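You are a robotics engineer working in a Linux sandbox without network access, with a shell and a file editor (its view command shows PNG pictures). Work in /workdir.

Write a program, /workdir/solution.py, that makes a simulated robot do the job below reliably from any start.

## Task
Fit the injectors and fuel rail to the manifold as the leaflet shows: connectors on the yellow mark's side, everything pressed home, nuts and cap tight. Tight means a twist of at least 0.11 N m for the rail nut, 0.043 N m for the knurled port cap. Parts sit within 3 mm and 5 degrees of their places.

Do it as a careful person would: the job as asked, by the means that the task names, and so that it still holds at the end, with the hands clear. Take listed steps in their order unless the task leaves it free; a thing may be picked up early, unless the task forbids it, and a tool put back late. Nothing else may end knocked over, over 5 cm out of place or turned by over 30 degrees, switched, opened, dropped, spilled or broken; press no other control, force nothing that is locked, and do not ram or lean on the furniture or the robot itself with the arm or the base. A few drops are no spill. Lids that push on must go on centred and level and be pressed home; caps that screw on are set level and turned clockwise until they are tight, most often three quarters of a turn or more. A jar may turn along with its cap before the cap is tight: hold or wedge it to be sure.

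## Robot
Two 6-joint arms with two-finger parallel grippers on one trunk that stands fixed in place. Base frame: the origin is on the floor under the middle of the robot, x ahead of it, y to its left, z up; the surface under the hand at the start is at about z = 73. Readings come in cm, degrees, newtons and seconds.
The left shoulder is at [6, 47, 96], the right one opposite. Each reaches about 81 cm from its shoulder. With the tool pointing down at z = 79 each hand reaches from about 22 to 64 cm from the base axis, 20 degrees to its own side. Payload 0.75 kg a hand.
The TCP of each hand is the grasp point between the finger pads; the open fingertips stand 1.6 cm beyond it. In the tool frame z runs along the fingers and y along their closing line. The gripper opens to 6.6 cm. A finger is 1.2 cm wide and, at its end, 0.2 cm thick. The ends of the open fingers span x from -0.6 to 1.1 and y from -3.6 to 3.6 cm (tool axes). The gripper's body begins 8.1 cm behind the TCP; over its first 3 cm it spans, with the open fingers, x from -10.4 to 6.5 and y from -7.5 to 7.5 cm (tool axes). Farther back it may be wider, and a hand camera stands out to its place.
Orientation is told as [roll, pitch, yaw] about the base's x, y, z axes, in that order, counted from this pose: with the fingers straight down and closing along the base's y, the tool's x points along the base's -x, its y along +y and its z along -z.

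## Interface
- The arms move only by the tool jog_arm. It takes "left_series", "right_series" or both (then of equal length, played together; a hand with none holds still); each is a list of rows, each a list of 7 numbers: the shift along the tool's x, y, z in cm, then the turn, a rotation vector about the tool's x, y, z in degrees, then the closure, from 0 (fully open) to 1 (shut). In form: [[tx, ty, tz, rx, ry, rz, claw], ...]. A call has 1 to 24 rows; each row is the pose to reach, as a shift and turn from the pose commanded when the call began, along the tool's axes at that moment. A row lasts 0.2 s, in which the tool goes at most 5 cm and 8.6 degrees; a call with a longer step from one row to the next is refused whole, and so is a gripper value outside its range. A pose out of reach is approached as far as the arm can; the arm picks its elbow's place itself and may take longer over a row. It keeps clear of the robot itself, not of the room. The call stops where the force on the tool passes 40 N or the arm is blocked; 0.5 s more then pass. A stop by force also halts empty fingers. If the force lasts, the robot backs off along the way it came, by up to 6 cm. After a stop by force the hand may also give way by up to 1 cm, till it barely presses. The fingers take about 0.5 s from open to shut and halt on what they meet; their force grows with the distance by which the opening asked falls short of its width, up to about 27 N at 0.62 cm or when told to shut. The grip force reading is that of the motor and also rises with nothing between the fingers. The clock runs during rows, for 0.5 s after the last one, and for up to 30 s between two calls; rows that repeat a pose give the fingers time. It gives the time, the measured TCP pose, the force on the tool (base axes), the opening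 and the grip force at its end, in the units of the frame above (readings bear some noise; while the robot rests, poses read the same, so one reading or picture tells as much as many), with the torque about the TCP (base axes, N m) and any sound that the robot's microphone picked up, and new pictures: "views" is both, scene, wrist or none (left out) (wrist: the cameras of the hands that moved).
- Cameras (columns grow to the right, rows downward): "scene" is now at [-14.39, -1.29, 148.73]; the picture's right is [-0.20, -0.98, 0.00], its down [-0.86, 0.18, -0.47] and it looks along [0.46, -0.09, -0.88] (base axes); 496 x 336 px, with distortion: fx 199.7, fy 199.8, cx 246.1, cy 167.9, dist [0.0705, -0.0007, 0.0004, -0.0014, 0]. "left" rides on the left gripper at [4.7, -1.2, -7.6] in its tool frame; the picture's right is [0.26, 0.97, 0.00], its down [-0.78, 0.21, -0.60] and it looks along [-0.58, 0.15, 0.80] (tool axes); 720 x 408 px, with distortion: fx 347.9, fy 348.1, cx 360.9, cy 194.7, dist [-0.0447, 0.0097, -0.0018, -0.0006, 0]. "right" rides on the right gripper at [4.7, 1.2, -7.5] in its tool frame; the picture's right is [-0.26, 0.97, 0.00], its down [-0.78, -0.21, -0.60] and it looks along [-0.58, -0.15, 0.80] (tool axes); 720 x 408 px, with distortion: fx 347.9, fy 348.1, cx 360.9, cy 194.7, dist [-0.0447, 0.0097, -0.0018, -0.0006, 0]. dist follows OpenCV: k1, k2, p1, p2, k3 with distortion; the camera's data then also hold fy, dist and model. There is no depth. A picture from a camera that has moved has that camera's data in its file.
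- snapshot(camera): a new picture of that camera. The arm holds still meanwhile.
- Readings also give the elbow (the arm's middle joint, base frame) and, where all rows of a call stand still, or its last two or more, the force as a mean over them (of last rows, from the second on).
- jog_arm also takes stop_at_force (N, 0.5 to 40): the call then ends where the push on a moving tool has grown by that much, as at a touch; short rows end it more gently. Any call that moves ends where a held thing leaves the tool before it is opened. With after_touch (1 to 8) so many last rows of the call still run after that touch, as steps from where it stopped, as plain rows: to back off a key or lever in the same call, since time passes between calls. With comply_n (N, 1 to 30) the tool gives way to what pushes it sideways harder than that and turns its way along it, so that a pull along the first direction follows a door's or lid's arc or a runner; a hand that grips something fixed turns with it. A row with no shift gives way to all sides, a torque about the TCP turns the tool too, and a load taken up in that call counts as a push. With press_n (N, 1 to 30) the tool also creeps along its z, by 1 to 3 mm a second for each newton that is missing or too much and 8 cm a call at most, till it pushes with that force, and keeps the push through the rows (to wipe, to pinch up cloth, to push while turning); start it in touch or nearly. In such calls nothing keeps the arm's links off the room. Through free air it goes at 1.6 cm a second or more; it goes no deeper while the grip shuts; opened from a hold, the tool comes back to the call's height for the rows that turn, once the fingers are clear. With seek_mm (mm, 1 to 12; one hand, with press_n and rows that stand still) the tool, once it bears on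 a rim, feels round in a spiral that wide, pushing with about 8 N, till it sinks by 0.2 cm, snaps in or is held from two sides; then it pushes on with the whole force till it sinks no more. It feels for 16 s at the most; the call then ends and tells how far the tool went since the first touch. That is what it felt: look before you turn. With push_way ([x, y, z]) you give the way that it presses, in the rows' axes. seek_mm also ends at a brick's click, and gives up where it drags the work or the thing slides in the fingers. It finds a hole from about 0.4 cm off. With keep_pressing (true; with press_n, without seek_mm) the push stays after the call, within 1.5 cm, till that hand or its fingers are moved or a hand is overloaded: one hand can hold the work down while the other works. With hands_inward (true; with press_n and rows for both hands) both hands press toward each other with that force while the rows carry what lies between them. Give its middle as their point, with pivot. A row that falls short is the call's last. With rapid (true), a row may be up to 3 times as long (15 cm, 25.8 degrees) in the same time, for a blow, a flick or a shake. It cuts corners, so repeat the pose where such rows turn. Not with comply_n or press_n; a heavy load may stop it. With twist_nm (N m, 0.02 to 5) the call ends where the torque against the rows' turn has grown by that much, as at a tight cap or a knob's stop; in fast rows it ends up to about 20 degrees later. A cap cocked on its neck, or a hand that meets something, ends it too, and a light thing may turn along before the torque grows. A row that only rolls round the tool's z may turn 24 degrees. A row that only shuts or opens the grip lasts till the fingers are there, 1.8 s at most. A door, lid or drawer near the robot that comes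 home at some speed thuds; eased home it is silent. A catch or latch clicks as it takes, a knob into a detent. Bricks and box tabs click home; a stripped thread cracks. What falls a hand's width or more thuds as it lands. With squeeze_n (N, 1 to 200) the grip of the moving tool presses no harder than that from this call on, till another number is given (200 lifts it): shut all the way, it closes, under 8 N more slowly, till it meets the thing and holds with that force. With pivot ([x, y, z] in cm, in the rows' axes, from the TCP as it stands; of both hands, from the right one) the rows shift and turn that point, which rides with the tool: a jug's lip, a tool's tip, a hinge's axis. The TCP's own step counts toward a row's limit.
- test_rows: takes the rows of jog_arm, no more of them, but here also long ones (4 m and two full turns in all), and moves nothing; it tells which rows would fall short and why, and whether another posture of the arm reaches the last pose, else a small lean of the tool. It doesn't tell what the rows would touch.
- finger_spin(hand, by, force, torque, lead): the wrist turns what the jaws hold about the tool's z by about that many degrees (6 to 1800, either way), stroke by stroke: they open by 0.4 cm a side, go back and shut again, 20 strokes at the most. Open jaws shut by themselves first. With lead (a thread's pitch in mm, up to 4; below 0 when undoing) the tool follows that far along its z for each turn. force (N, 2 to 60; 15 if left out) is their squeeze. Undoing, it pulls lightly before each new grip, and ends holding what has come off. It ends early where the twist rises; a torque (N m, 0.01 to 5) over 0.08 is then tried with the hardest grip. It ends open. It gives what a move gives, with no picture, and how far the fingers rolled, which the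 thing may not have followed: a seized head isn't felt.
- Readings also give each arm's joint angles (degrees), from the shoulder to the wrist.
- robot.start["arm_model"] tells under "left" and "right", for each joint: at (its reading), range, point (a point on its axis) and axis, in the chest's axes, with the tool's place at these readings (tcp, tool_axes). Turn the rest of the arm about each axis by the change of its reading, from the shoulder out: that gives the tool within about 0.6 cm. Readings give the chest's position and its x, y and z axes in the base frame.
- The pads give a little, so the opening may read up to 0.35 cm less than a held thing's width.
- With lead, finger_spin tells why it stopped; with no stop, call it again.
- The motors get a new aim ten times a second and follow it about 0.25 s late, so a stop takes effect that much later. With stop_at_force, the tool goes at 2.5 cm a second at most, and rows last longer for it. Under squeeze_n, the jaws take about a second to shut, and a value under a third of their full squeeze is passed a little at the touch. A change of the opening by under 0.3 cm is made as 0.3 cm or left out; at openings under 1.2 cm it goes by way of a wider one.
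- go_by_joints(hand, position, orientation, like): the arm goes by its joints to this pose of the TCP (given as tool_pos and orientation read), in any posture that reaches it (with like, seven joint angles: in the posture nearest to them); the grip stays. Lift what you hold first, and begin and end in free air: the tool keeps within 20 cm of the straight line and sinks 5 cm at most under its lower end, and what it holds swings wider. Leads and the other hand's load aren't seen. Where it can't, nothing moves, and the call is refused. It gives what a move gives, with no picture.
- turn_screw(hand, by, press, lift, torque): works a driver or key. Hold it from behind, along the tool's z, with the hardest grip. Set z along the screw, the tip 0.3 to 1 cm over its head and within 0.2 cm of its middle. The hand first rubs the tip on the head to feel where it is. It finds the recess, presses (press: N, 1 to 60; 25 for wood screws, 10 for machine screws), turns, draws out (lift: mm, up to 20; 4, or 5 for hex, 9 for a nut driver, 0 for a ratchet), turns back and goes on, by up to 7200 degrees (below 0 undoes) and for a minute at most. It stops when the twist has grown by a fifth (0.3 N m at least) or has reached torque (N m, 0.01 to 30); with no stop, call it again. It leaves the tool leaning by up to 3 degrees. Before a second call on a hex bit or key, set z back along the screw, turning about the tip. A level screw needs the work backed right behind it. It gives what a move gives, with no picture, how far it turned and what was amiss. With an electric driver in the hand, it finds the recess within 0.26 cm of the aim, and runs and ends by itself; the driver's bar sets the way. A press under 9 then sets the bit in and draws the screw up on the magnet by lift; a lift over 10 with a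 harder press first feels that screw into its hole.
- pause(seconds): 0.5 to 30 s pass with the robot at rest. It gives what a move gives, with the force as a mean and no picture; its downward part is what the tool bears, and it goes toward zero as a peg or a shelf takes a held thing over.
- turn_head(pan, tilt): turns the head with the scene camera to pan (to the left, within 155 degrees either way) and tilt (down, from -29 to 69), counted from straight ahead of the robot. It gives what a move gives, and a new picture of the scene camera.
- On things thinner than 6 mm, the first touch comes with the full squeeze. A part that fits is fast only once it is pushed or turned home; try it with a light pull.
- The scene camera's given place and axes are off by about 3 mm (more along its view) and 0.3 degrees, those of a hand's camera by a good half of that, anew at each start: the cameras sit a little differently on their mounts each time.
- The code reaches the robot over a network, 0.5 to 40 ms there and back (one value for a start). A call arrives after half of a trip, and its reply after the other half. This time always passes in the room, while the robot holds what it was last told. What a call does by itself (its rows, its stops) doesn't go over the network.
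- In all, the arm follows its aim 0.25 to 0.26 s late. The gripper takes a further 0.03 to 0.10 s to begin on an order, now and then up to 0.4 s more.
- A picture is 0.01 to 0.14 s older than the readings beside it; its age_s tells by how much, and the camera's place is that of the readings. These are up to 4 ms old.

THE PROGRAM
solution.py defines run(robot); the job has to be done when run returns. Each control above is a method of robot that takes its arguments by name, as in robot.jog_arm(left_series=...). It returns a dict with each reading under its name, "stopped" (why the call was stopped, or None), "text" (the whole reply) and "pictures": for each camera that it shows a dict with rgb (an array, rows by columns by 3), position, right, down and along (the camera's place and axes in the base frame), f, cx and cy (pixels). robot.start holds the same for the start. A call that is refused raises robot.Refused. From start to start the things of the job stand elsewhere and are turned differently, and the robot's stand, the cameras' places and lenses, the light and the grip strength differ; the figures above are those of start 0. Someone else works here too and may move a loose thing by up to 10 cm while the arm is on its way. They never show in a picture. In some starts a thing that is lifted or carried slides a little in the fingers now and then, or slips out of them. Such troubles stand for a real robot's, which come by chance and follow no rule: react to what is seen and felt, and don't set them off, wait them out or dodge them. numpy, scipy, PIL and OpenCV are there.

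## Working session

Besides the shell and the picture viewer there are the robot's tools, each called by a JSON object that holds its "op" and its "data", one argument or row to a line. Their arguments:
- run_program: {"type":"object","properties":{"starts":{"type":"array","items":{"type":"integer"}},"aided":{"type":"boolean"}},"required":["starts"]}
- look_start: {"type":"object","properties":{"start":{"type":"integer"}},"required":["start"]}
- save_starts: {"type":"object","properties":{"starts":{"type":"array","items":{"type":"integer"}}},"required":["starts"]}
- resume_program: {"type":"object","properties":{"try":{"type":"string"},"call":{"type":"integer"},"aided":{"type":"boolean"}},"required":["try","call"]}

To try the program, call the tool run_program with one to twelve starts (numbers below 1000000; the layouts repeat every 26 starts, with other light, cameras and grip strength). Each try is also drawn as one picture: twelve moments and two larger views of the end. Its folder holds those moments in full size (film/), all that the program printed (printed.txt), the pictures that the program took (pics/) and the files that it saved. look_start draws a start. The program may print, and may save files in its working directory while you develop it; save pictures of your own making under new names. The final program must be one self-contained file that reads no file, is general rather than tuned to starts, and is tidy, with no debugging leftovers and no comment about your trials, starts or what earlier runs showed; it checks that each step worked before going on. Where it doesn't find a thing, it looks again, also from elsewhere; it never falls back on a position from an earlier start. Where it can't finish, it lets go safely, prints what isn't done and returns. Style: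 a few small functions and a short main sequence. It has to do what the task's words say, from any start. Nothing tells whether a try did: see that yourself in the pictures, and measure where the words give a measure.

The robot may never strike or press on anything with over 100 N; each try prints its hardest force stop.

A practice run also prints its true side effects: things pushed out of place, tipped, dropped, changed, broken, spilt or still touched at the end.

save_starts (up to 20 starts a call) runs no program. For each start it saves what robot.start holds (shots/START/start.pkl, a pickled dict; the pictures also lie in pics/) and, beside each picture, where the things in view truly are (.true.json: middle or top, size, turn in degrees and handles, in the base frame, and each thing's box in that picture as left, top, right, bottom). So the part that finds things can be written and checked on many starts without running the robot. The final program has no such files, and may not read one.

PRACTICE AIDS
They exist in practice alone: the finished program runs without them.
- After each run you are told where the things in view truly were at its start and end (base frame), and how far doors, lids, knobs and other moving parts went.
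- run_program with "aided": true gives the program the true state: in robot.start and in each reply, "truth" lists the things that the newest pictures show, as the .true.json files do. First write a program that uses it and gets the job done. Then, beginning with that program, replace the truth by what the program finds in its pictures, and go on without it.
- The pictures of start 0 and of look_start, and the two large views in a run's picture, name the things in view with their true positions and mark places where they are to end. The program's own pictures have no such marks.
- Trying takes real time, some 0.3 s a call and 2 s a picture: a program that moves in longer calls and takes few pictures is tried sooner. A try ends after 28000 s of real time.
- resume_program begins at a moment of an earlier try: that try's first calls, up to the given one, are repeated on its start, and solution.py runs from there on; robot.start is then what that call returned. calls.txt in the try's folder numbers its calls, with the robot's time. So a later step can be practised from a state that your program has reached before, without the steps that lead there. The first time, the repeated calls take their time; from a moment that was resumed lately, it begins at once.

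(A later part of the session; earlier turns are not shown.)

```bash
cd /workdir && cat src/a_geometry* src/b_shapes* src/c_vision*
```

```text
"""Fit seals, injectors, spacers, rail, nuts, regulator and cap to the manifold.

Lengths are in cm and angles in degrees. A pose is a 4 x 4 matrix, and most helpers take
whole stacks of them. Every part is found by fitting a model of it to the pictures.
"""
from contextlib import suppress
from dataclasses import dataclass
from functools import cached_property, lru_cache, partial
from itertools import islice, product
from typing import Callable

import cv2
import numpy as np
from scipy.optimize import least_squares
from scipy.spatial.transform import Rotation

TABLE = 73.0
UP = np.array([0.0, 0.0, 1.0])
EYE = np.eye(4)
RANDOM = np.random.default_rng(0)


class Trouble(Exception):
    """A step did not work out."""


# ---------------------------------------------------------------- poses

def unit(v):
    return v / np.linalg.norm(v, axis=-1, keepdims=True)


def at(*place):
    """A shift, given as x, y, z or as one array of points."""
    p = np.asarray(place[0], float) if len(place) == 1 else np.stack(np.broadcast_arrays(*place), -1)
    T = np.tile(EYE, p.shape[:-1] + (1, 1))
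    T[..., :3, 3] = p
    return T


def lifted(height, T):
    return at(0, 0, height) @ T


def turn(vector):
    """A turn, given as a rotation vector."""
    vector = np.asarray(vector, float)
    T = at(np.zeros(vector.shape))
    R = Rotation.from_rotvec(vector.reshape(-1, 3), degrees=True).as_matrix()
    T[..., :3, :3] = R.reshape(vector.shape + (3,))
    return T


def rx(angle):
    return turn(np.multiply.outer(angle, (1, 0, 0)))


def ry(angle):
    return turn(np.multiply.outer(angle, (0, 1, 0)))


def rz(angle):
    return turn(np.multiply.outer(angle, (0, 0, 1)))


def inv(T):
    return np.linalg.inv(T)


def carry(T, points):
    return np.asarray(points, float) @ np.swapaxes(T[..., :3, :3], -1, -2) + \
        (T[..., None, :3, 3] if np.ndim(points) > 1 else T[..., :3, 3])


def twist(x, pivot=(0, 0, 0)):
    """A turn by x[:3] about the pivot, then a shift by x[3:]."""
    return at(pivot + x[..., 3:]) @ turn(x[..., :3]) @ at(np.negative(pivot))


def rotation_of(T):
    return Rotation.from_matrix(T[..., :3, :3]).as_rotvec(degrees=True)


def yaw_of(T):
    return np.degrees(np.arctan2(T[..., 1, 0], T[..., 0, 0]))


def tilt_of(T):
    return np.degrees(np.arccos(np.clip(T[..., 2, 2], -1, 1)))


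def apart(a, b):
    return np.linalg.norm(np.subtract(a, b), axis=-1)


def score_of(fit):
    return fit[1]


def grid(*axes):
    """All combinations of the given values, one column for each."""
    return np.array(list(product(*axes)), float).T


DOWN = ry(180)


# ---------------------------------------------------------------- models of the things

class Shape:
    """Coloured cylinders and boxes, with the edges that they show in a picture."""

    def __init__(self, step, bore=0.0):
        self.step, self.bore = step, bore       # the spacing of points; the radius of a hole along z
        self.solids, self.lines, self.flanks = [], [], []

    def spread(self, length, least=2):
        n = max(least, round(length / self.step))
        return (np.arange(n) + 0.5) / n

    def line(self, a, b):
        t = self.spread(apart(a, b))
        self.lines.append((a + np.outer(t, b - a), np.tile(unit(b - a), (len(t), 1))))

    def circle(self, T, radius):
        around = T @ rz(360 * self.spread(6.3 * radius, 12))
        self.lines.append((carry(around, (radius, 0, 0)), around[:, :3, 1]))

    def cylinder(self, colour, radius, z0, z1, T=EYE, rims=(0, 1), flanks=True):
        self.solids.append((colour, T @ at(0, 0, (z0 + z1) / 2), np.array([radius, radius, (z1 - z0) / 2]), True))
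        for end in rims:
            self.circle(T @ at(0, 0, (z0, z1)[end]), radius)
        if flanks:
            along = T @ at(0, 0, z0 + (z1 - z0) * self.spread(z1 - z0))
            self.flanks.append((along[:, :3, 3], T[:3, 2], radius))

    def box(self, colour, low, high, T=EYE, edges=(0, 1, 2)):
        """A box that shows its edges along the given axes."""
        self.solids.append((colour, T @ at(np.add(low, high) / 2), np.subtract(high, low) / 2, False))
        corners = carry(T, list(product(*zip(low, high))))
        for i, bit in product(range(8), (4 >> axis for axis in edges)):
            if not i & bit:
                self.line(corners[i], corners[i + bit])

    def chamfered_box(self, colour, low, high, T, chamfer):
        for inset in chamfer * (1 - np.eye(3)):
            self.box(colour, low + inset, high - inset, T, np.flatnonzero(inset))

    def distance(self, points):
        """Distance of points from the surface, negative inside."""
        best, columns = np.inf, points.reshape(-1, 3).T.copy()
        for _, T, half, is_round in self.solids:
            p = np.abs(T[:3, :3].T @ (columns - T[:3, 3:]))
            d = [np.sqrt(p[0] ** 2 + p[1] ** 2), p[2]] - half[1:, None] if is_round else p - half[:, None]
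            best = np.minimum(best, np.sqrt((np.maximum(d, 0) ** 2).sum(0)) + np.minimum(d.max(0), 0))
        return best.reshape(points.shape[:-1])

    def hides(self, points, eye, grow=-0.03):
        """Which of the points the shape hides from the eye."""
        hidden = np.zeros(points.shape[:-1], bool)
        for _, T, half, is_round in self.solids:
            half = half + grow
            p, d = (points - T[:3, 3]) @ T[:3, :3], (eye - points) @ T[:3, :3] + 1e-9
            a, b = (-half - p) / d, (half - p) / d
            enter, leave = np.minimum(a, b).max(-1), np.maximum(a, b).min(-1)
            if is_round:
                A, B = (d[..., :2] ** 2).sum(-1), (p * d)[..., :2].sum(-1)
                root = np.sqrt(np.maximum(B * B - A * ((p[..., :2] ** 2).sum(-1) - half[0] ** 2), 0))
                enter, leave = np.maximum(enter, (-B - root) / A), np.minimum(leave, (root - B) / A)
            enter, leave = np.maximum(enter, 0), np.minimum(leave, 1)
            if self.bore:
                ends = p[..., :2] + d[..., :2] * np.array([enter, leave])[..., None]
                leave = leave * (np.linalg.norm(ends, axis=-1).max(0) > self.bore + 0.01)
            hidden |= enter < leave
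        return hidden

    def edges(self, eye):
        """Points on the edges seen from the eye, and the edges' directions."""
        lines = list(self.lines)
        for (middle, axis, radius), sign in product(self.flanks, (1, -1)):
            out = eye - middle[0] - axis * (axis @ (eye - middle[0]))
            k = min(radius / np.linalg.norm(out), 1)
            offset = radius * (k * unit(out) + sign * np.sqrt(1 - k * k) * np.cross(axis, unit(out)))
            lines.append((middle + offset, np.tile(axis, (len(middle), 1))))
        points, ways = map(np.concatenate, zip(*lines))
        seen = ~self.hides(points, eye)
        return points[seen], ways[seen]

    @cached_property
    def skin(self):
        """Points all over the surface, with their normals and colours."""
        points, normals, colours = [], [], []
        for colour, T, half, is_round in self.solids:
            faces = half.prod() / half
            n = int(8 * faces.sum() / self.step ** 2) + 8
            p, normal = RANDOM.uniform(-1, 1, (n, 3)), np.eye(3)[RANDOM.choice(3, n, p=faces / faces.sum())]
            normal *= np.sign(p)
            p = np.where(normal != 0, normal, p)
            if is_round:
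                p[:, :2] = unit(p[:, :2]) * np.abs(p[:, :2]).max(1, keepdims=True)
                normal[:, :2] = p[:, :2] * (normal[:, 2:] == 0)
            points.append(carry(T, p * half))
            normals.append(normal @ T[:3, :3].T)
            colours.append(np.full(n, list(COLOURS).index(colour)))
        points, normals, colours = map(np.concatenate, (points, normals, colours))
        outside = (self.distance(points + 0.02 * normals) > 0) & (apart(points[:, :2], 0) >= self.bore)
        keep = RANDOM.permutation(np.flatnonzero(outside))
        return points[keep], normals[keep], colours[keep]

    @cached_property
    def probes(self):
        """Some points of the surface, as far apart as can be, that stand for the shape among obstacles."""
        points, gaps = self.skin[0], np.inf
        chosen = [points[0]]
        while len(chosen) < 80:
            gaps = np.minimum(gaps, apart(points, chosen[-1]))
            chosen.append(points[gaps.argmax()])
        return np.array(chosen)

    @cached_property
    def hulls(self):
        """The corners of each solid."""
        rim = np.concatenate([carry(rz(np.arange(0, 360, 30)), (1, 0, z)) for z in (-1, 1)])
        cube = grid(*[(-1, 1)] * 3).T
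        return [carry(T, half * (rim if is_round else cube)) for _, T, half, is_round in self.solids]

    @cached_property
    def corners(self):
        return np.concatenate(self.hulls)

    @cached_property
    def bounds(self):
        return self.corners.min(0), self.corners.max(0)

    @cached_property
    def middle(self):
        return np.mean(self.bounds, 0)


PORTS = at(0, np.array([-12, -4, 4, 12]), 0)
STUDS = at(4.2, np.array([-8, 8]), 0)
PORT_TOP, POST_TOP, STUD_TOP = 4.33, 8.97, 13.25
RAIL_TOP, RAIL_END = 3.3, 14.3


def manifold_shape():
    s = Shape(0.4)
    s.box("grey", (-3.4, -16.33, 0), (11.38, 16.33, 0.75))
    s.box("light", (-2.04, -15.55, 0.75), (2.19, 15.55, 2.45))
    s.box("yellow", (-2.06, -2.42, 1.6), (-1.08, 2.42, 2.47))
    s.cylinder("light", 2.2, -13.4, 13.4, at(9.21, 0, 2.67) @ rx(90))
    for port in PORTS:
        s.cylinder("light", 1.47, 2.45, PORT_TOP, port)
        s.circle(port @ at(0, 0, PORT_TOP), 1.02)
        s.cylinder("light", 1.7, 2.19, 9.21, port @ at(0, 0, 2.33) @ ry(90), rims=())
    for stud in STUDS:
        s.cylinder("light", 1.2, 0.75, POST_TOP, stud, rims=(1,))
        s.cylinder("grey", 0.38, POST_TOP, STUD_TOP, stud)
    for x, y in product((-2.42, 10.75), (-15.54, 15.54)):
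        s.cylinder("light", 0.49, 0.75, 0.98, at(x, y, 0), rims=(1,), flanks=False)
    return s


def rail_shape():
    s = Shape(0.3)
    s.box("red", (-1.1, -15.8, 1.4), (1.1, 15.8, RAIL_TOP - 0.3))
    s.box("red", (-0.83, -15.55, 1.1), (0.83, 15.55, RAIL_TOP))
    for port in PORTS:
        s.cylinder("red", 1.05, 0, 1.2, port, rims=(0,))
    for stud in STUDS:
        s.box("red", (-3.37, -1.2, RAIL_TOP - 0.5), (1.2, 1.2, RAIL_TOP), stud)
        s.circle(stud @ at(0, 0, RAIL_TOP), 0.43)
    s.cylinder("red", 1.08, RAIL_TOP, 4.5, at(0, -RAIL_END, 0))
    s.circle(at(0, -RAIL_END, 4.5), 0.8)
    s.cylinder("brass", 0.7, RAIL_TOP, 3.7, at(0, RAIL_END, 0))
    s.cylinder("brass", 0.38, 3.7, 4.7, at(0, RAIL_END, 0))
    s.cylinder("grey", 0.33, 15.8, 17.55, at(0, 0, 2.3) @ rx(-90))
    return s


def injector_shape():
    s = Shape(0.15)
    s.cylinder("grey", 0.43, 0, 1.75, rims=(0,))
    s.cylinder("grey", 0.82, 1.75, 3.14, rims=(0,))
    s.cylinder("glossy", 0.83, 3.14, 5.3)
    s.cylinder("glossy", 0.516, 5.3, 6.9, rims=())
    s.cylinder("glossy", 0.455, 6.9, 7.0, rims=(1,), flanks=False)
    s.cylinder("blue", 0.53, 6.18, 6.56, flanks=False)
    s.cylinder("blue", 0.66, 6.26, 6.48, rims=(), flanks=False)
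    s.circle(at(0, 0, 6.37), 0.688)
    s.chamfered_box("green", (-2.82, -0.85, -0.535), (-0.42, 0.85, 0.535), at(0, 0, 3.9) @ ry(20), 0.16)
    return s


def regulator_shape():
    s = Shape(0.2)
    s.cylinder("grey", 0.52, 0, 1.3, rims=(0,))
    s.cylinder("dark", 0.66, 0.3, 0.56)
    s.cylinder("brass", 1.81, 1.3, 3.55)
    s.cylinder("brass", 2.07, 2.27, 2.53)
    s.cylinder("brass", 1.3, 3.55, 4.05, rims=(1,), flanks=False)
    s.cylinder("brass", 0.24, 4.05, 5.15)
    return s


def ring_shape(colour, radius, height, bore):
    s = Shape(0.12, bore)
    s.cylinder(colour, radius, 0, height)
    for z, flare in ((0, 0.06), (0.09, 0), (height - 0.09, 0), (height, 0.06)):
        s.circle(at(0, 0, z), bore + flare)
    return s


def nut_shape():
    s = Shape(0.12, 0.43)
    s.cylinder("brass", 0.91, 0, 0.08)
    s.cylinder("brass", 0.76, 0.08, 0.92, rims=(1,))
    s.cylinder("grey", 0.64, 0.92, 1.01, rims=(1,), flanks=False)
    for z in (0.05, 0.97):
        s.circle(at(0, 0, z), s.bore)
    return s


def cap_shape():
    s = Shape(0.12)
    s.cylinder("dark", 0.77, 0, 1.42)
    s.cylinder("glossy", 0.72, 1.42, 1.45, rims=(), flanks=False)
    s.circle(EYE, 0.4)
    return s


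def board_shape():
    s = Shape(0.4)
    s.box("wood", (-2.6, -12.25, 0), (2.6, 12.25, 2.35))
    return s


def leaflet_shape(height=28.2):
    """The front of a tent card; its origin is under the middle of the front edge."""
    s = Shape(1.0)
    s.box("white", (0, -21, 0), (0.2, 21, height), ry(20))
    return s


def with_table(s, front, side, back):
    """The shape with a strip of the table before it and at either side."""
    s.box("table", (front - 3, -side, 0), (front, side, 0.01), edges=())
    for y in (-side - 5, side):
        s.box("table", (front, y, 0), (back, y + 5, 0.01), edges=())
    return s


# ---------------------------------------------------------------- pictures

# Each colour as ranges of log(red / green), log(blue / green) and log brightness against the table.
COLOURS = {
    "table": ((-0.9, -0.1), (0.1, 0.6), (-0.95, 0.4)),
    "light": ((-0.1, 0.15), (-0.2, 0.08), (-0.25, 2)),
    "white": ((-0.1, 0.15), (-0.2, 0.08), (-0.1, 2)),
    "grey": ((-0.11, 0.2), (-0.2, 0.1), (-1.2, 2)),
    "dark": ((-0.6, 0.25), (-0.2, 0.5), (-4, -0.6)),
    "glossy": ((-0.11, 0.2), (-0.2, 0.12), (-4, 0.5)),
    "red": ((0.45, 3), (-0.15, 0.4), (-4, 1)),
    "orange": ((0.45, 2), (-1.2, -0.12), (-2.5, 1)),
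    "brass": ((-0.1, 0.4), (-2, -0.2), (-2, 2)),
    "wood": ((0.05, 0.35), (-0.6, -0.15), (-1, 1)),
    "yellow": ((-0.05, 0.35), (-3, -0.35), (-0.6, 2)),
    "green": ((-2, -0.2), (-0.8, -0.05), (-2.5, 1)),
    "blue": ((-3, -0.4), (0.4, 2), (-1.6, 0.2)),
}
TABLE_TINT = np.array([0.82, 1.0, 1.21])


class View:
    """A picture with its camera's pose, and a mask of what the robot's own fingers leave free."""

    def __init__(self, picture):
        self.rgb = picture["rgb"]
        self.focus, self.centre = np.array([picture["f"], picture["fy"]]), np.array([picture["cx"], picture["cy"]])
        self.dist = np.array(picture["dist"], float)
        self.pose = at(picture["position"])
        axes = np.transpose([picture["right"], picture["down"], picture["along"]])
        self.pose[:3, :3] = Rotation.from_matrix(axes).as_matrix()
        self.free = np.ones(self.rgb.shape[:2], np.uint8)

    @property
    def eye(self):
        return self.pose[:3, 3]

    @property
    @lru_cache(6)
    def smooth(self):
        return cv2.GaussianBlur(np.float32(255 * np.linspace(0, 1, 256) ** 0.8)[self.rgb], (0, 0), 0.8)

    @property
    @lru_cache(3)
    def edge_maps(self):
        """For each of eight directions, a blurred map of the edges across it."""
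        gx, gy = cv2.Sobel(self.smooth, -1, 1, 0) / 8, cv2.Sobel(self.smooth, -1, 0, 1) / 8
        xx, xy, yy = (np.einsum("ijk,ijk->ij", a, b) for a, b in ((gx, gx), (gx, gy), (gy, gy)))
        slopes = [np.sqrt(np.abs(c * c * xx + 2 * c * s * xy + s * s * yy))
                  for c, s in np.float32(rz(np.arange(8) * 22.5)[:, :2, 0])]
        edges = (np.maximum(slopes[k] - 1.5 * slopes[k - 4], 0) for k in range(8))
        maps = (cv2.GaussianBlur(edge / (edge + 4) * self.free, (0, 0), 2.5) for edge in edges)
        return np.array([near - cv2.blur(near, (31, 31)) for near in maps])

    @cached_property
    def colours(self):
        """For each pixel, one bit for each colour that it has."""
        rgb = cv2.GaussianBlur(self.rgb.astype(np.float32), (0, 0), 0.7) + 4
        r, g, b = rgb.transpose(2, 0, 1)
        table = (b > 1.25 * r) & (g > 1.05 * r) & (b > 1.05 * g) & (b > 70) & (self.free > 0)
        tint = np.median(rgb[table], 0) if table.sum() > 3000 else 140 * TABLE_TINT
        r, g, b = np.log(rgb * np.float32(TABLE_TINT / tint)).transpose(2, 0, 1)
        hues = np.dstack([r - g, b - g, g])
        return sum(np.uint16(cv2.inRange(hues, *zip(*ranges)) & 1) << k for k, ranges in enumerate(COLOURS.values()))

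    def shows(self, colour):
        return np.uint8(self.colours >> list(COLOURS).index(colour) & 1)

    def project(self, points):
        p = (points - self.eye) @ self.pose[:3, :3]
        x, y = np.moveaxis(np.clip(p[..., :2] / np.maximum(p[..., 2:], 0.2), -2, 2), -1, 0)
        k1, k2, p1, p2, _ = self.dist
        r = x * x + y * y
        k = 1 + k1 * r + k2 * r * r + 2 * (p1 * y + p2 * x)
        return np.stack([x * k + p2 * r, y * k + p1 * r], -1) * self.focus + self.centre

    def on_level(self, pixels, z):
        """Where the rays through the pixels reach this height."""
        flat = cv2.undistortPoints(((pixels - self.centre) / self.focus).reshape(-1, 1, 2), np.eye(3), self.dist)
        rays = np.c_[flat[:, 0], np.ones(len(flat))] @ self.pose[:3, :3].T
        return self.eye + rays * (z - self.eye[2]) / np.minimum(rays[:, 2:], -1e-3)

    def cells(self, pixels):
        """Row and column of each pixel, and whether it is free to see."""
        size = np.array(self.free.shape[::-1])
        u, v = np.moveaxis(np.clip(pixels + 0.5, 0, size - 1).astype(int), -1, 0)
        return v, u, (self.free[v, u] > 0) & ((pixels > 2) & (pixels < size - 3)).all(-1)

    def sees(self, points):
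        return self.cells(self.project(points))[2]

    def without(self, hulls, T):
        """The mask of free pixels, less the outlines of these convex bodies at this pose."""
        free = self.free.copy()
        for corners in hulls:
            outline = cv2.convexHull(self.project(carry(T, corners)).round().astype(np.int32))
            cv2.fillPoly(free, [outline], 0)
            cv2.polylines(free, [outline], True, 0, 5)
        return free

    def outline(self, shape, T, blockers=(), anywhere=False):
        """The shape's visible edge points, their pixels and the edges' normals in the picture."""
        points, ways = shape.edges(carry(inv(T), self.eye))
        points, ways = carry(T, points), ways @ T[:3, :3].T
        pixels = self.project(points)
        tangents = self.project(points + 0.01 * ways) - pixels
        length = np.linalg.norm(tangents, axis=1) * apart(points, self.eye) * 100 / self.focus[0]
        seen = (self.cells(pixels)[2] | anywhere) & (length > 0.1 + np.arange(len(points)) * 0.5 % 0.81)
        seen[seen] = ~hidden(points[seen], self.eye, blockers)
        return points[seen], pixels[seen], unit(tangents[seen])[:, ::-1] * (1, -1)

    def steps(self, pixels, normals, reach):
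        """Offsets and strengths of the colour steps met along each normal."""
        offsets = np.arange(-reach - 1, reach + 1.1, 0.5)
        profile, image = 0, self.smooth
        for aside in (-1.2, 0, 1.2):
            start = pixels + aside * normals[:, ::-1] * (1, -1)
            line = (start[:, None] + normals[:, None] * offsets[:, None]).astype(np.float32)
            profile = profile + cv2.remap(image, line, None, cv2.INTER_LINEAR, borderMode=cv2.BORDER_REPLICATE)
        slope = np.linalg.norm(profile[:, 2:] - profile[:, :-2], axis=2) / 5.2
        before, here, after = slope[:, :-2], slope[:, 1:-1], slope[:, 2:]
        peak = (here >= before) & (here > after) & (here > 2)
        nudge = 0.25 * (before - after) / np.minimum(before - 2 * here + after, -1e-6)
        return offsets[2:-2] + np.where(peak, nudge, 0), np.where(peak, here / (here + 6), 0)

    def flow(self, points, pivot):
        """How far the points move in the picture for each unit of a twist about the pivot."""
        moved = carry(twist(0.01 * np.eye(6), pivot), points)
        return np.moveaxis(self.project(moved) - self.project(points), 0, -1) * 100


def hidden(points, eye, things, grow=-0.03):
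    result = np.zeros(len(points), bool)
    for thing in things:
        back = inv(thing.pose)
        result |= thing.shape.hides(carry(back, points), carry(back, eye), grow)
    return result


def fit_edges(views, shape, T, doubt, pivot=None, blockers=(), reaches=(8, 4, 3)):
    """Move the shape's edges onto those in the pictures; gives the pose and the share that matches.

    doubt tells how far the pose may be off, in degrees and cm: one figure each, or three.
    """
    pivot = carry(T, shape.middle) if pivot is None else pivot
    prior, x = np.diag(np.repeat(doubt, 6 // len(doubt)) ** -2.0), np.zeros(6)
    for reach in reaches:
        found = []
        for view in views:
            points, pixels, normals = view.outline(shape, twist(x, pivot) @ T, blockers)
            if len(points) > 5:
                flow = np.einsum("ni,nij->nj", normals, view.flow(points, pivot + x[3:]))
                found.append((*view.steps(pixels, normals, reach), flow))
        if not found:
            return T, 0.0
        offsets, strengths, flow = map(np.concatenate, zip(*found))
        dx = np.zeros(6)
        for blur in np.geomspace(reach / 2, max(reach / 5, 0.7), 6):
            weights = strengths * np.exp(-0.5 * ((offsets - (flow @ dx)[:, None]) / blur) ** 2)
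            total = weights.sum(1)
            match = total / (total + 0.15)
            pull = flow.T * match / (4 * blur ** 2)
            dx = np.linalg.solve(pull @ flow + prior, pull @ ((weights * offsets).sum(1) / (total + 1e-9)) - prior @ x)
        x += dx
    return twist(x, pivot) @ T, match.sum() / max(len(match), 40)


def edge_scores(view, shape, poses):
    """How well the shape's edges match the picture at each of many poses near the first."""
    points, _, normals = view.outline(shape, poses[0], anywhere=True)
    pick = RANDOM.permutation(len(points))[:400]
    bins = np.round(np.arctan2(normals[pick, 1], normals[pick, 0]) * 8 / np.pi).astype(int) % 8
    scores = []
    for part in np.array_split(poses @ inv(poses[0]), len(poses) // 400 + 1):
        v, u, seen = view.cells(view.project(carry(part, points[pick])))
        scores.append((view.edge_maps[bins, v, u] * seen).sum(1) / (len(pick) + 20))
    return np.concatenate(scores)


def colour_scores(views, shape, poses, exact=False):
    """How well the shape's colours fill its outline, and end there, at each pose: from -1 to 1.

    Only an exact score takes account of how the shape hides itself.
    """
    points, normals, colours = (a[:1200 if exact else 240] for a in shape.skin)
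    total = count = 0
    for view in views:
        eyes = carry(inv(poses), view.eye)[:, None]
        facing = (unit(eyes - points) * normals).sum(-1)
        rim = (np.abs(facing) < 0.2) & (colours > 0)
        weights = np.where(rim, 0.6, np.maximum(facing, 0))
        halo = max(1.5 * shape.step, 2.5 * apart(eyes[0, 0], points[0]) / view.focus[0])
        probes = points + halo * rim[..., None] * normals
        if exact:
            weights = weights * ~shape.hides(probes + rim[..., None] * (probes - eyes), eyes)
        v, u, seen = view.cells(view.project(carry(poses, probes)))
        bits = view.colours[v, u]
        match = (bits >> colours & 1) - ((bits & 1) == (colours > 0))
        total += (weights * seen * match * np.where(rim, -1, 1)).sum(1)
        count += (weights * np.maximum(seen, 0.1 if exact else 0.5)).sum(1)
    return total / count


def search(views, shape, poses, doubt, floor=TABLE):
    """Start from many poses and breed the one whose colours match best, above the floor."""
    for scale in (1, 0.7, 0.5, 0.3, 0.2, 0.1):
        sunk = np.maximum(floor - 0.1 - carry(poses, shape.corners)[..., 2].min(1), 0)
        scores = colour_scores(views, shape, poses) - 0.5 * sunk
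        best = poses[np.argsort(-scores)[:15]]
        parents = np.repeat(best, 15, 0)
        x = RANDOM.normal(size=(len(parents), 6)) * np.repeat(doubt, 6 // len(doubt)) * scale
        poses = np.concatenate([best, twist(x, carry(parents, shape.middle)) @ parents])
    return best[0], scores.max()
```

```bash
cd /workdir && cat src/d_kinds* src/e_arm*
```

```text
# ---------------------------------------------------------------- the kinds of things, and where they are

PAD_X, TIP_Z = 0.37, 1.65       # middle of the fingertips' edge, in the tool frame
SLACK = 1.0     # how much wider than a thing the fingers open


def hold(frame, width, below=9, depth=0.45, sides=(0,), risk=0, is_spare=False):
    """The grips that pinch a thing squarely across the z axis of a frame.

    The fingertips reach past the frame's origin by at most depth, and along its axis by at most below.
    Spare grips only serve to move the thing on the table.
    """
    pitch, roll, side = grid(np.arange(0, 151, 7.5), (0, 180), sides)
    sin, cos = np.sin(np.radians(pitch)), np.cos(np.radians(pitch))
    deep = np.clip((below - 0.5 * sin) / np.maximum(cos, 0.1), 0.2, depth)
    grips = np.recarray(len(pitch), [("pose", float, (4, 4)), ("width", float), ("risk", float), ("is_spare", bool)])
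    grips.pose = frame @ rz(side) @ ry(-pitch) @ DOWN @ rz(roll) @ at(-PAD_X, 0, deep - TIP_Z)
    grips.width, grips.risk, grips.is_spare = width, risk, is_spare
    return grips


@dataclass(eq=False)
class Kind:
    name: str
    shape: Shape
    colour: str                 # the colour by which it is spotted
    count: int = 1
    rests: tuple = (EYE,)       # the ways it can lie on the table; it is put down in one of the first two
    holds: tuple = ()
    squeeze: float = 200
    is_round: bool = True

    @cached_property
    def size(self):
        return apart(*self.shape.bounds)

    @cached_property
    def patch(self):
        """Points on the part of the surface that has the telling colour."""
        points, _, colours = self.shape.skin
        return points[colours == list(COLOURS).index(self.colour)]

    @cached_property
    def grips(self):
        return self.keeping_clear(self.holds)

    def keeping_clear(self, holds):
        """Those grips of the holds in which the open hand keeps clear of the thing itself."""
        grips = np.concatenate(holds).view(np.recarray)
        gaps = np.zeros(len(grips))
        for width in set(grips.width):
            alike, (points, radii) = grips.width == width, hand_balls(width + SLACK)
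            gaps[alike] = (self.shape.distance(carry(grips.pose[alike], points)) - radii).min(1)
        return grips[gaps > -0.12]

    def strewn(self, n, rests=None):
        """So many poses at rest on the table, about the origin, turned at random."""
        rests = np.array(self.rests if rests is None else rests) @ at(-self.shape.middle * UP)
        rests = at(0, 0, TABLE - carry(rests, self.shape.corners)[..., 2].min(1)) @ rests
        return rz(RANDOM.uniform(0, 360, n)) @ RANDOM.choice(rests, n)


TWO_WAYS, THREE_WAYS = (EYE, rx(90)), (EYE, rx(90), rx(180))
MANIFOLD = Kind("manifold", manifold_shape(), "yellow")
LEAFLET = Kind("leaflet", leaflet_shape(), "white")
BOARD = Kind("board", board_shape(), "wood")
RAIL = Kind("rail", rail_shape(), "red", 1, ry((0, -90)),
            [hold(at(0, y, z), 2.2, depth=0.8, sides=(90, -90), risk=abs(y) / 4 + 1.5 * (z - 1.4))
             for y in range(-4, 5) for z in (1.4, 2.1, 2.5)]
            + [hold(at(0, y, 2.2) @ ry(roll + skew), 2.2, depth=depth, sides=(90, -90),
                    risk=abs(y) / 4 + abs(skew) / 8, is_spare=True)
               for y, skew, (roll, depth) in product((-3, 0, 3), (-13, 0, 13), ((0, 1), (90, 0.5), (180, 1)))],
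            is_round=False)
BRACKETS = [hold(stud @ at(x, 0, 3.05), 2.4, depth=depth, sides=(180,))
            for stud in STUDS for x, depth in ((0, 0.9), (-0.5, 0.4))]
REGULATOR = Kind("regulator", regulator_shape(), "brass", 1, rx((78, 107, 90, 45, 135, 0)),
                 [hold(at(0, 0, 2.4), 4.15, depth=0.9)])
INJECTOR = Kind("injector", injector_shape(), "green", 4, (*rx((90, -90) * 2) @ rz((0, 0, -40, 40)), ry(-62), EYE),
                [hold(at(0, 0, 6.3), 1.25, sides=range(0, 360, 15)),
                 hold(at(0, 0, 2.45), 1.65, depth=0.35, sides=np.r_[75:106:15, 255:286:15], is_spare=True),
                 hold(at(0, 0, 0.8), 0.85, depth=0.3, sides=np.r_[60:121:15, 240:301:15], is_spare=True),
                 hold(at(-1.88, 0, 4.6) @ ry(110), 1.1, depth=0.35, sides=(90, -90), is_spare=True)],
                is_round=False)
SEAL = Kind("seal", ring_shape("orange", 0.925, 1.1, 0.49), "orange", 4, TWO_WAYS,
            [hold(at(0, 0, 0.85), 1.85, 0.38)], squeeze=4)
SPACER = Kind("spacer", ring_shape("light", 0.9, 2.5, 0.43), "light", 2, TWO_WAYS, [hold(at(0, 0, 1.7), 1.8)])
NUT = Kind("nut", nut_shape(), "brass", 2, THREE_WAYS, [hold(at(0, 0, 0.68), 1.5, 0.42)])
CAP = Kind("cap", cap_shape(), "glossy", 1, THREE_WAYS, [hold(at(0, 0, 1.0), 1.55, 0.6)])
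LOOSE = (RAIL, BOARD, REGULATOR, INJECTOR, SEAL, SPACER, NUT, CAP)


@dataclass(eq=False)
class Thing:
    kind: Kind
    pose: np.ndarray
    fitted: bool = False
    setbacks: int = 0

    @property
    def shape(self):
        return self.kind.shape

    @property
    def middle(self):
        return carry(self.pose, self.shape.middle)


def base_plate():
    s = Shape(10)
    s.box("dark", (-30, -70, TABLE), (18, 70, 83.2))
    s.box("dark", (-30, -70, TABLE), (12, 70, 104))
    return Thing(Kind("base", s, "dark"), EYE, True)


def clearance(things, points, radii, cap=3.0, floor=TABLE):
    """The least gap, up to cap, between the table or the things and each set of balls."""
    if len(points) > 500:
        return np.concatenate([clearance(things, half, radii, cap, floor) for half in np.array_split(points, 2)])
    gaps = np.minimum(points[..., 2] - floor, cap + radii)
    columns = np.moveaxis(points, -1, 0).copy()
    low, high = columns - (cap + radii), columns + (cap + radii)
    for thing in things:
        corners = carry(thing.pose, thing.shape.corners)[..., None, None]
        near = ((high > corners.min(0)) & (low < corners.max(0))).all(0)
        if near.any():
            gaps[near] = np.minimum(gaps[near], thing.shape.distance(carry(inv(thing.pose), points[near])))
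    return (gaps - radii).min(-1)


def share_of(colour, views, masks, points):
    """For each set of points, the share of their sightings that has this colour."""
    total = count = 0
    for view, mask in zip(views, masks):
        v, u, seen = view.cells(view.project(points))
        weights = seen * mask[v, u] / apart(points, view.eye) * 40
        total += (weights * cv2.dilate(view.shows(colour), np.ones((5, 5)))[v, u]).mean(-1)
        count += weights.mean(-1)
    return total / (count + 0.5)


def spots(kind, views, things):
    """Places where the pictures agree on a new patch of the kind's colour, the surest first."""
    telling = kind in (INJECTOR, SEAL, RAIL)
    known = [t for t in things if not telling or t.kind in (kind, LEAFLET)]
    masks = [np.all([view.free] + [view.without(t.shape.hulls, t.pose) for t in known], 0) for view in views]
    heights = TABLE + np.arange(0.5, 16 if kind is RAIL else 9 if telling else 4, 0.35)
    places, area = [], len(kind.patch) * kind.shape.step ** 2 / 4
    for view, mask in zip(views, masks):
        _, _, stats, middles = cv2.connectedComponentsWithStats(view.shows(kind.colour) * mask)
        rays = np.stack([view.on_level(middles, z) for z in heights], 1)
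        size = stats[:, cv2.CC_STAT_AREA] * (apart(rays[:, 0], view.eye) / view.focus[0]) ** 2 / area
        places.append(rays[(size > 0.12) & (size < 3) & (np.abs(rays[:, 0, :2] - (54, 0)) < (31, 70)).all(1)])
    places = np.concatenate(places)
    sure = share_of(kind.colour, views, masks, places[:, :, None]) - 0.01 * (heights - TABLE)
    places, sure = places[np.arange(len(places)), sure.argmax(1)], sure.max(1)
    ring = carry(rz(np.arange(0, 360, 30)), (min(kind.size, 6), 0, 0))
    sure *= np.minimum(2 * share_of("table", views, masks, places[:, None] * (1, 1, 0) + TABLE * UP + ring) + 0.4 * telling, 1)
    while len(places) and sure.max() > 0.25:
        near = apart(places, places[sure.argmax()]) < 0.4 * kind.size + 0.6
        yield np.average(places[near], 0, np.maximum(sure[near], 0) ** 4)
        places, sure = places[~near], sure[~near]


def best_views(views, place, size, things):
    """The few pictures that show most of what is at this place."""
    around = place + RANDOM.uniform((-1, -1, 0), (1, 1, 0.3), (40, 3)) * size / 3
    worth = np.array([(v.sees(around) & ~hidden(around, v.eye, things)).mean() ** 3 / (apart(v.eye, place) + 15)
                      for v in views])
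    return [views[k] for k in np.argsort(-worth)[:4] if worth[k] > 0.2 * worth.max()]


def best_of_groups(views, shape, groups, count):
    """The pose whose edges match best in each of the best groups of like poses."""
    scores = np.array([sum(edge_scores(view, shape, poses) for view in views[:2]) for poses in groups])
    return [groups[k, scores[k].argmax()] for k in np.argsort(-scores.max(1))[:count]]


def resting_fits(kind, views, place, things):
    """For each way of resting with the telling patch near this place, the poses whose edges match best."""
    heights, steps = np.arange(0, 6, 0.25), np.linspace(-0.1, 0.1, 9) * kind.size
    column = place * (1, 1, 0) + np.outer(TABLE + heights + 0.1, UP)
    ground = heights[np.argmax(clearance(things, column[:, None], np.zeros(1)) > 0)]
    shifts = at(place * (1, 1, 0) + grid(steps, steps, {0, ground}).T)
    for rest in kind.rests:
        yaws = np.arange(0, 360, 360 if kind.is_round and abs(rest[2, 2]) > 0.99 else 70 / kind.size)
        T = kind.strewn(1, [rest])
        groups = shifts @ rz(yaws)[:, None] @ at(-carry(T, kind.patch.mean(0)) * (1, 1, 0)) @ T
        yield from best_of_groups(views, kind.shape, groups, 2)


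def look_alikes(kind, views, T):
    """Poses that are easily mistaken for this one."""
    if kind is RAIL:
        roll, flip = grid(range(0, 360, 30), (0, 180))
        shifts = at(grid((0, -0.3, 0.3), np.fft.fftfreq(56) * 14, (2.2, 1.9, 2.5)).T)
        return best_of_groups(views, kind.shape, T @ shifts @ (rz(flip) @ ry(roll) @ at(0, 0, -2.2))[:, None], 4)
    return T @ rz((-36, -24, -12, 12, 24, 36)) if kind is INJECTOR else []


def locate(kind, views, place, things):
    """The pose and the score of a thing of this kind whose telling patch is seen near the place."""
    views, n, spread = best_views(views, place, kind.size, things), 1000, 0.06 * kind.size + 0.1
    if not views:
        return EYE, -1.0
    doubts = np.array([(0.4, 0.4, 8, spread, spread, 0.1), (15, 15, 10, spread, spread, spread)])
    starts = []
    for leaning in (0,) if kind is BOARD else (0, 1):
        poses = kind.strewn(n)
        aside = place - carry(poses, kind.patch.mean(0)) + RANDOM.normal(size=(n, 3)) * spread
        starts.append((search(views, kind.shape, at(aside * (1, 1, leaning)) @ poses, doubts[leaning])[0], leaning))
    if kind.size < 10:
        starts += [(T, 0) for T in resting_fits(kind, views, carry(starts[0][0], kind.patch.mean(0)), things)]

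    def refined(T, leaning):
        T, match = fit_edges(views, kind.shape, T, doubts[leaning] / 2, blockers=things, reaches=(6, 4, 3))
        usual = apart(T[2, :3], kind.rests[0][2, :3]) < 0.3 or kind.size > 5
        gaps = clearance(things, carry(T, [kind.shape.middle, *kind.shape.skin[0][:60]])[:, None], np.zeros(1))
        sunk = 0.4 * (kind is SEAL)     # it may lie crosswise in a port
        is_free = gaps[0] + sunk > 0.3 and np.mean(gaps + sunk < -0.4) < 0.15
        score = colour_scores(views, kind.shape, T[None], exact=True)[0]
        return T, score * match * (1 - 0.15 * leaning) * (1 if usual else 0.7) * is_free

    fits = sorted((refined(*start) for start in starts), key=score_of)[-3:]
    others = [refined(T, int(tilt_of(T) > 3)) for T in look_alikes(kind, views, fits[-1][0])]
    return max(fits + others + [refined(T, 1) for T, _ in fits], key=score_of)


def find(kind, views, things, mistakes=()):
    """Add the missing things of this kind as far as the pictures show them, the doubtful ones last."""
    def missing():
        return kind.count - sum(t.kind is kind for t in things)

    def add(T, score, least):
        new = Thing(kind, T)
        if missing() and score > least and all(apart(t.middle, new.middle) > 1.3 for t in [*things, *mistakes]):
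            things.append(new)

    fits = []
    for _ in range(2):
        for place in islice(spots(kind, views, things), missing() + 4) if missing() and views else ():
            if missing():
                fits.append(locate(kind, views, place, things))
                add(*fits[-1], 0.3)
    for fit in sorted(fits, key=score_of, reverse=True):
        add(*fit, 0.11)
    note("find", kind.name, "missing", missing(), np.array([f[1] for f in fits])) if fits else 0


def find_upright(views, shape, xs, ys):
    """Search the table for a big thing that roughly faces the robot; gives its pose and score."""
    x, y, yaw = grid(xs, ys, np.arange(-24, 25, 12))
    poses = at(x, y, TABLE) @ rz(yaw)
    scores = np.concatenate([colour_scores(views, shape, part) for part in np.array_split(poses, 10)])
    return search(views, shape, poses[np.argsort(-scores)[:200]], np.array((0.01, 0.01, 5, 1.2, 1.2, 0.01)))


def find_manifold(views):
    """The manifold's pose, and how well its edges match there."""
    shape, doubt = with_table(manifold_shape(), -3.4, 16.4, 11), (0.01, 0.01, 3, 1, 1, 0.01)
    poses = [find_upright(views, shape, np.arange(x, x + 9, 2), np.arange(-45, 46, 2.5))[0] for x in (28, 38, 48, 58)]
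    return max((fit_edges(views, MANIFOLD.shape, T, doubt, reaches=(5, 3)) for T in poses), key=score_of)


def find_table(view):
    """The least and the greatest x and y of the table top."""
    _, labels, stats, _ = cv2.connectedComponentsWithStats(view.shows("table"))
    pixels = np.argwhere(labels == 1 + stats[1:, cv2.CC_STAT_AREA].argmax())[:, ::-1]
    return np.percentile(view.on_level(pixels, TABLE)[:, :2], (3, 97), 0)


def find_leaflet(views, manifold):
    """The pose of the leaflet, which stands somewhere behind the manifold."""
    x, y, _ = manifold.pose[:3, 3]
    foot = with_table(leaflet_shape(2.5), 0, 21, 3)
    return find_upright(views, foot, x + np.arange(14, 36, 1.5), y + np.arange(-30, 31, 3))[0]


# ---------------------------------------------------------------- an arm with its hand and camera

LIMITS = np.array([(-120, 120), (-95, 68), (24, 170), (-135, 135), (10, 122), (-172, 172)])
PLAY = np.array([0.12, 0.9, 0.35, 0.15, 0.2, 0.15])      # how far each joint trails its aim
STIFFNESS = np.array([1, 4, 3.3, 0.45, 1.2, 0.2])      # N m for each degree
UPPER_ARM, FOREARM, HAND = at(5.955, 0, 30), at(0, 0, 30), at(0, 0, 19.98)
WIDE = 6.6
TOUCH = 11      # an upward force that the joints' friction does not explain


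def finger_hulls(opening):
    """Convex pieces of the two fingers, as the hand's camera sees them."""
    blade = [(0.87, 0.04, 1.78), (-0.12, 0, 1.66), (-2.54, 0.67, -5), (2.07, 2.95, -4.5), (-2.54, 3.5, -5),
             (2.4, 0.6, -4.5)]
    hump = [(x, y, z) for x, z in ((3.2, -4.9), (3.5, -5.7), (3, -6.7), (0, -7), (0, -5)) for y in (0.6, 3)]
< truncated lines 295-355 >
...:6]

    def joints(self, T):
        return self.backward(T, self.errors)

    def margin(self, T):
        """Degrees left to the nearest joint limit; negative if the pose cannot be taken."""
        q = self.joints(T)
        return np.minimum(q - LIMITS[:, 0], LIMITS[:, 1] - q).min(-1)

    @property
    def pose(self):
        return self.forward(self.q, self.errors)

    def room(self, poses, opening=None, skip=(), cap=3.0):
        """The gap that the hand, with what it holds, has at each pose."""
        points, radii = hand_balls(round(self.opening if opening is None else opening, 1))
        if self.held and self.held not in skip:
            load = carry(inv(self.grip), self.held.shape.probes)
            points, radii = np.r_[points, load], np.r_[radii, np.zeros(len(load))]
        things = [t for t in self.things if t is not self.held and t not in skip]
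        return clearance(things, carry(poses, points), radii, cap)

    # ------------------------------------------------ moves

    def read(self, reply):
        self.reply = reply
        roll, pitch, yaw = reply[self.side + "_orientation"]
        self.read_pose = at(reply[self.side + "_tool_pos"]) @ rz(yaw) @ ry(pitch) @ rx(roll) @ DOWN
        self.q = self.backward(self.read_pose)
        self.width = reply[self.side + "_grip_width"]
        self.force, self.torque = np.array([reply[self.side + "_contact_force"], reply[self.side + "_wrist_torque"]])
        self.sounds += [line for line in reply["text"].splitlines() if line.startswith("heard")]

    def send(self, aims, **options):
        """One call that takes the commanded pose through these aims."""
        claw = 1.0 if self.is_shut else 1 - self.opening / WIDE
        steps = inv(self.aim) @ aims
        rows = np.c_[steps[:, :3, 3], rotation_of(steps), np.full(len(aims), claw)]
        self.read(self.robot.jog_arm(**{self.side + "_series": rows.tolist()}, **options))
        self.aim = self.read_pose if self.reply["stopped"] else aims[-1]
        if self.held:
            self.held.pose = self.pose @ inv(self.grip)
            if self.width < 0.55 * self.opening:
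                lost, self.held = self.held, None
                raise Trouble(f"the {lost.kind.name} slipped from the fingers")

    def nudge(self, *shifts, **options):
        """Shift the commanded pose, row by row, without turning it."""
        self.send(at(np.array(shifts)) @ self.aim, **options)

    def follow(self, path, pace=3.5, **options):
        """Take the joints along a dense path, with each aim a little ahead to make up for friction."""
        aims, changes = [self.backward(self.aim)], np.diff(np.r_[[self.q], path], axis=0)
        lead = aims[0] - self.q
        for q, change in zip(path, changes):
            lead = np.clip(lead + 12 * PLAY * change, -PLAY, PLAY)
            aims.append(q + lead)
        poses = self.forward(np.array(aims))
        steps = inv(poses[:-1]) @ poses[1:]
        effort = np.cumsum(np.maximum(np.linalg.norm(steps[:, :3, 3], axis=1) / pace,
                                      np.linalg.norm(rotation_of(steps), axis=1) / min(7.5, 4 * pace)))
        marks = np.linspace(0, effort[-1], int(effort[-1]) + 2)[1:]
        aims = np.array([np.interp(marks, np.r_[0, effort], joint) for joint in np.transpose(aims)]).T
        for part in np.array_split(self.forward(aims), (len(aims) + 23) // 24):
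            self.send(part, **options)
            if self.reply["stopped"] and "twist_nm" in options:
                return
            if self.reply["stopped"]:
                raise Trouble(f"the {self.side} arm was stopped: {self.reply['stopped']}")
        self.aim = self.forward(aims[-1] + 0.5 * (np.abs(lead) == PLAY) * (self.q - path[-1]))

    def slide(self, T, pace=1.5, **options):
        """Move the tool in a straight line."""
        start, share = self.pose, np.linspace(0, 1, 21)[1:, None]
        way = np.r_[rotation_of(T @ inv(start)), T[:3, 3] - start[:3, 3]]
        path = twist(share * way, start[:3, 3]) @ start
        if self.margin(path).min() < min(self.margin(start), 0) - 6:
            raise Trouble(f"the {self.side} arm cannot reach that far")
        self.follow(self.joints(path), pace, **options)

    def settle(self, T, within=0.07):
        """Come down to the pose again and again, each joint from one side, till the readings agree with it.

        Where the hand bears on something, it stays just above that.
        """
        if apart(self.pose[:3, 3], T[:3, 3]) > 0.9 or np.abs(self.joints(T) - self.q).max() > 3:
            self.slide(T)
        trail = []  # dbg
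        for gain in (0.9, 0.5, 0.4, 0.3, 0.3):
            goal = self.joints(T)
            side = np.where(self.joints(lifted(-1, T)) > goal - 0.03, 1, -1)
            back = side * (2 * PLAY + (0.3, 0.7, 0.4, 0.3, 0.3, 0.2))
            self.send(self.forward(goal + side * PLAY - np.outer((1, 1, 0.4, 0), back)))
            miss = (self.pose - T)[:3, 3]
            trail.append(-self.force[2] if self.force[2] > TOUCH else np.linalg.norm(miss * (1, 1, 0.5)))  # dbg
            if np.linalg.norm(miss) > 1.3:
                raise Trouble(f"the {self.side} hand is held up")
            if self.force[2] > TOUCH or self.reply["stopped"]:
                T = lifted(miss[2] + 0.1, T)
                continue
            self.aim = at(gain * miss) @ self.aim
            if np.linalg.norm(miss * (1, 1, 0.5)) < within:
                break
        note("settle" if trail[-1] < 2 * within and min(trail) > 0 else "UNSETTLED", np.array(trail))

    def springiness(self, point):
        """How far each joint gives for each newton that pushes up at this point."""
        moved = carry(self.forward(self.q + 0.01 * np.eye(6), self.errors) @ inv(self.pose), point) - point
        return np.degrees(moved[:, 2]) / STIFFNESS

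    def push(self, point, force, give):
        """Push straight down at a point of the hand or its load, which may sink by give, or till something snaps.

        Gives the lowest height that the tool has reached.
        """
        start, aim, idle = self.pose, self.backward(self.aim), np.clip(self.force[2], 2, 6)
        spring, wanted, sounds, lowest = self.springiness(point), 0, len(self.sounds), start[2, 3]
        trail = []  # dbg
        for _ in range(12):
            wanted += min(4, force + idle - self.force[2])
            sunk = np.clip(start[2, 3] - self.pose[2, 3] + 0.15, 0, give)
            level = aim + self.joints(lifted(-sunk, start)) - self.joints(start)
            self.send(self.forward(np.tile(level - wanted * spring, (3, 1))))
            trail.append((round(self.force[2] - idle), start[2, 3] - self.pose[2, 3]))  # dbg
            lowest = min(lowest, self.pose[2, 3])
            is_hard = self.force[2] - idle > force - 1 or np.linalg.norm(self.force) > 35
            if is_hard or self.reply["stopped"] or len(self.sounds) > sounds or lowest < start[2, 3] - give - 0.5:
                break
        note("push", idle, *np.array(trail).T, (self.pose - start)[:2, 3], self.force)
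        if not self.reply["stopped"]:
            self.send(self.forward(level - np.outer((0.6, 0.2, 0), wanted * spring)))
        return lowest

    def pull(self):
        """Pull the held thing straight up, harder and harder, till it is heard to come away."""
        height, aim, spring = self.pose[2, 3], self.backward(self.aim), self.springiness(self.held.middle)
        sounds = len(self.sounds)
        for force in range(8, 50, 3):
            self.send(self.forward(np.tile(aim + force * spring, (3, 1))))
            note("pull", force, self.pose[2, 3] - height, self.force, self.width)
            if len(self.sounds) > sounds:
                return
            if self.pose[2, 3] > height + 0.9 or np.linalg.norm(self.force) > 35:
                break
        self.send(self.forward(aim + np.outer((0.5, 0), force * spring)))
        raise Trouble(f"the {self.held.kind.name} does not come away")

    def route(self, T, opening):
        """A path of the joints to a pose, lifted over whatever is in the way; only its ends come close to things."""
        goal, ends, routes = self.joints(T), np.array([self.pose, T]), []
        at_ends = self.room(ends, opening)
        for bend, up, down in sorted(product((0, 1), range(6), range(6)), key=sum):
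            lift = 7 * np.array([0, -1, bend, 0, 0, 0])
            stops = [self.q, self.q + up * lift, goal + down * lift, goal]
            path = np.concatenate([np.linspace(a, b, int(np.abs(b - a).max() / 1.5) + 2)[1:]
                                   for a, b in zip(stops, stops[1:])])
            poses = self.forward(path, self.errors)
            need = (at_ends + 0.15 * apart(poses[:, None, :3, 3], ends[:, :3, 3])).min(1, initial=2.5) - 0.2
            spare = (self.room(poses, opening) - need) / np.maximum(need - 0.3, 0.1)
            if spare.min() > 0:
                return path
            routes.append((path, spare.min()))
        path, spare = max(routes, key=score_of)
        note("travel room", spare, at_ends)
        if spare < -1:
            raise Trouble(f"the {self.side} arm has no free way")
        return path

    def travel(self, T, opening=None):
        """Rise clear of things, then go to a pose by the joints."""
        opening = opening or self.opening
        rises = lifted(np.arange(0, 13, 1.5), self.pose)
        rises = rises[:max(1, np.argmin(np.r_[self.margin(rises) > -3, False]))]
        k = self.room(rises, max(self.opening, opening), cap=1.5).round(2).argmax()
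        if k:
            self.slide(rises[k])
        path, self.opening = self.route(T, opening), opening
        self.follow(path, 2.5 if self.held else 3.5)
        if apart(self.pose[:3, 3], T[:3, 3]) > 3:
            raise Trouble(f"the {self.side} arm fell short of its goal")

    def swing(self, centre, angle, rise=0.0, **options):
        """Turn the tool about the upright line through a point."""
        share = np.linspace(0, 1, 25)[1:, None]
        self.follow(self.joints(twist(share * (0, 0, angle, 0, 0, rise), centre) @ self.pose), 2, **options)

    def fingers(self, opening, squeeze=200):
        """Open to this width, or with 0 shut with this force."""
        self.opening, self.is_shut = opening or self.opening, not opening
        self.send(np.array([self.aim] * 4), squeeze_n=squeeze)
        self.opening = opening or self.width

    def effort(self, poses, opening, skip=()):
        """How awkward it is to work at each tool pose; infinite if it cannot be done."""
        cost = np.full(poses.shape[:-2], np.inf)
        good = poses[..., 2, 2] < -0.5
        T = poses[good]
        margin = np.min([self.margin(T), self.margin(lifted(3, T)), self.margin(T @ at(0, 0, -5))], 0)
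        room = np.where(margin > 0, 0.4, -1)
        for back in (0, 4):
            left = room > -0.5
            if left.any():
                room[left] = np.minimum(room[left], self.room(T[left] @ at(0, 0, -back), opening, skip, 0.4))
        cramped = np.select([room < -0.5, room < -0.15], [np.inf, 6]) + 8 * (0.4 - room) ** 2
        strain = np.clip(1 - margin / 20, 0, 1)
        cost[good] = strain ** 2 + 2 * strain ** 8 + cramped
        return cost

    def stroke_effort(self, poses, opening, skip, count):
        """The worst effort on the way from each pose through the next count poses, which go round in a circle."""
        cost = self.effort(poses, opening, skip)
        if count:
            q = self.joints(poses)
            cost += (np.abs(np.roll(q, -1, -3) - q).max(-1) / 45) ** 4
        return np.max([np.roll(cost, -k, -2) for k in range(count + 1)], 0)

    def park(self):
        self.travel(at(27, 55 * self.sign, 103) @ DOWN, WIDE)

    # ------------------------------------------------ looking

    def snap(self):
        """A picture by the hand's camera, once the arm has come to rest."""
        self.read(self.robot.pause(seconds=0.5))
        view = View(self.robot.snapshot(camera=self.side)["pictures"][self.side])
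        view.pose = self.pose @ self.mount
        view.free = view.without(finger_hulls(self.width), self.pose)
        view.q = self.q
        return view

    def views_from(self, T):
        """A picture from this pose, or none if the hand does not get there."""
        try:
            self.travel(T, WIDE)
        except Trouble as trouble:
            note("no view", trouble)
            return []
        return [self.snap()]

    def viewpoints(self, point, distance, least_room=2.5):
        """Tool poses from which the camera has the point in clear sight, just past the fingertips."""
        lean, aside, roll = grid((-20, 0, 18, 35, 50), (-20, 0, 20), range(-180, 180, 45))
        toward = point - self.shoulder
        poses = rz(np.degrees(np.arctan2(toward[1], toward[0]))) @ ry(-lean) @ rx(aside) @ DOWN @ rz(roll)
        eye = self.mount[:3, 3]
        poses = at(point) @ poses @ at(-eye - distance * unit((PAD_X, 0, 3.0) - eye))
        eyes = carry(poses, eye)
        poses = poses[(self.margin(poses) > 8) & (unit(eyes - point)[:, 2] > 0.55)]
        if len(poses):
            poses = poses[self.room(poses, WIDE, cap=least_room + 1) > least_room]
        return poses

    def fit_mount(self, views):
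        """Find how the camera truly sits on the hand, from where it shows the open fingers."""
        for view in views:
            view.pose, view.free = self.mount, np.ones_like(view.free)
        fingers, _ = fit_edges(views, finger_shape(WIDE), EYE, (0.17, 0.17), self.mount[:3, 3],
                               reaches=(24, 16, 10, 6, 4, 3))
        self.mount = inv(fingers) @ self.mount

    def sight(self, view, manifold):
        """Learn the arm's errors from where a picture shows the manifold."""
        T, tool, known = manifold.pose, self.forward(view.q, self.errors)[:3, 3], len(self.sightings)
        view.pose = self.forward(view.q, self.errors) @ self.mount
        if known < 4:
            turns = np.r_[[(0, 0, 0)], grid(*[np.linspace(-8, 8, 21)] * 3).T] / (1 if known < 2 else 2)
            poses = at(tool) @ turn(turns) @ at(-tool) @ T
            T = poses[edge_scores(view, manifold.shape, poses).argmax()]
        T, match = fit_edges([view], manifold.shape, T, (2, 0.7), tool, reaches=(12, 8, 5, 3, 3))
        points = view.outline(manifold.shape, T)[0]
        if match < 0.5 or len(points) < 200:
            return
        points = points[RANDOM.permutation(len(points))[:20]]
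        self.sightings.append((view.q, carry(manifold.pose @ inv(T), points), unit(carry(inv(view.pose), points))))
        q, points, rays = map(np.array, zip(*self.sightings))
        doubt = np.repeat((1, 4, 0.5, 1.5, 0.1, 0.15), 3)

        def misfit(errors):
            seen = unit(carry(inv(self.forward(q, errors) @ self.mount), points))
            return np.r_[(seen - rays).ravel() / 0.005, errors / doubt]

        self.errors = least_squares(misfit, self.errors, loss="soft_l1").x
```

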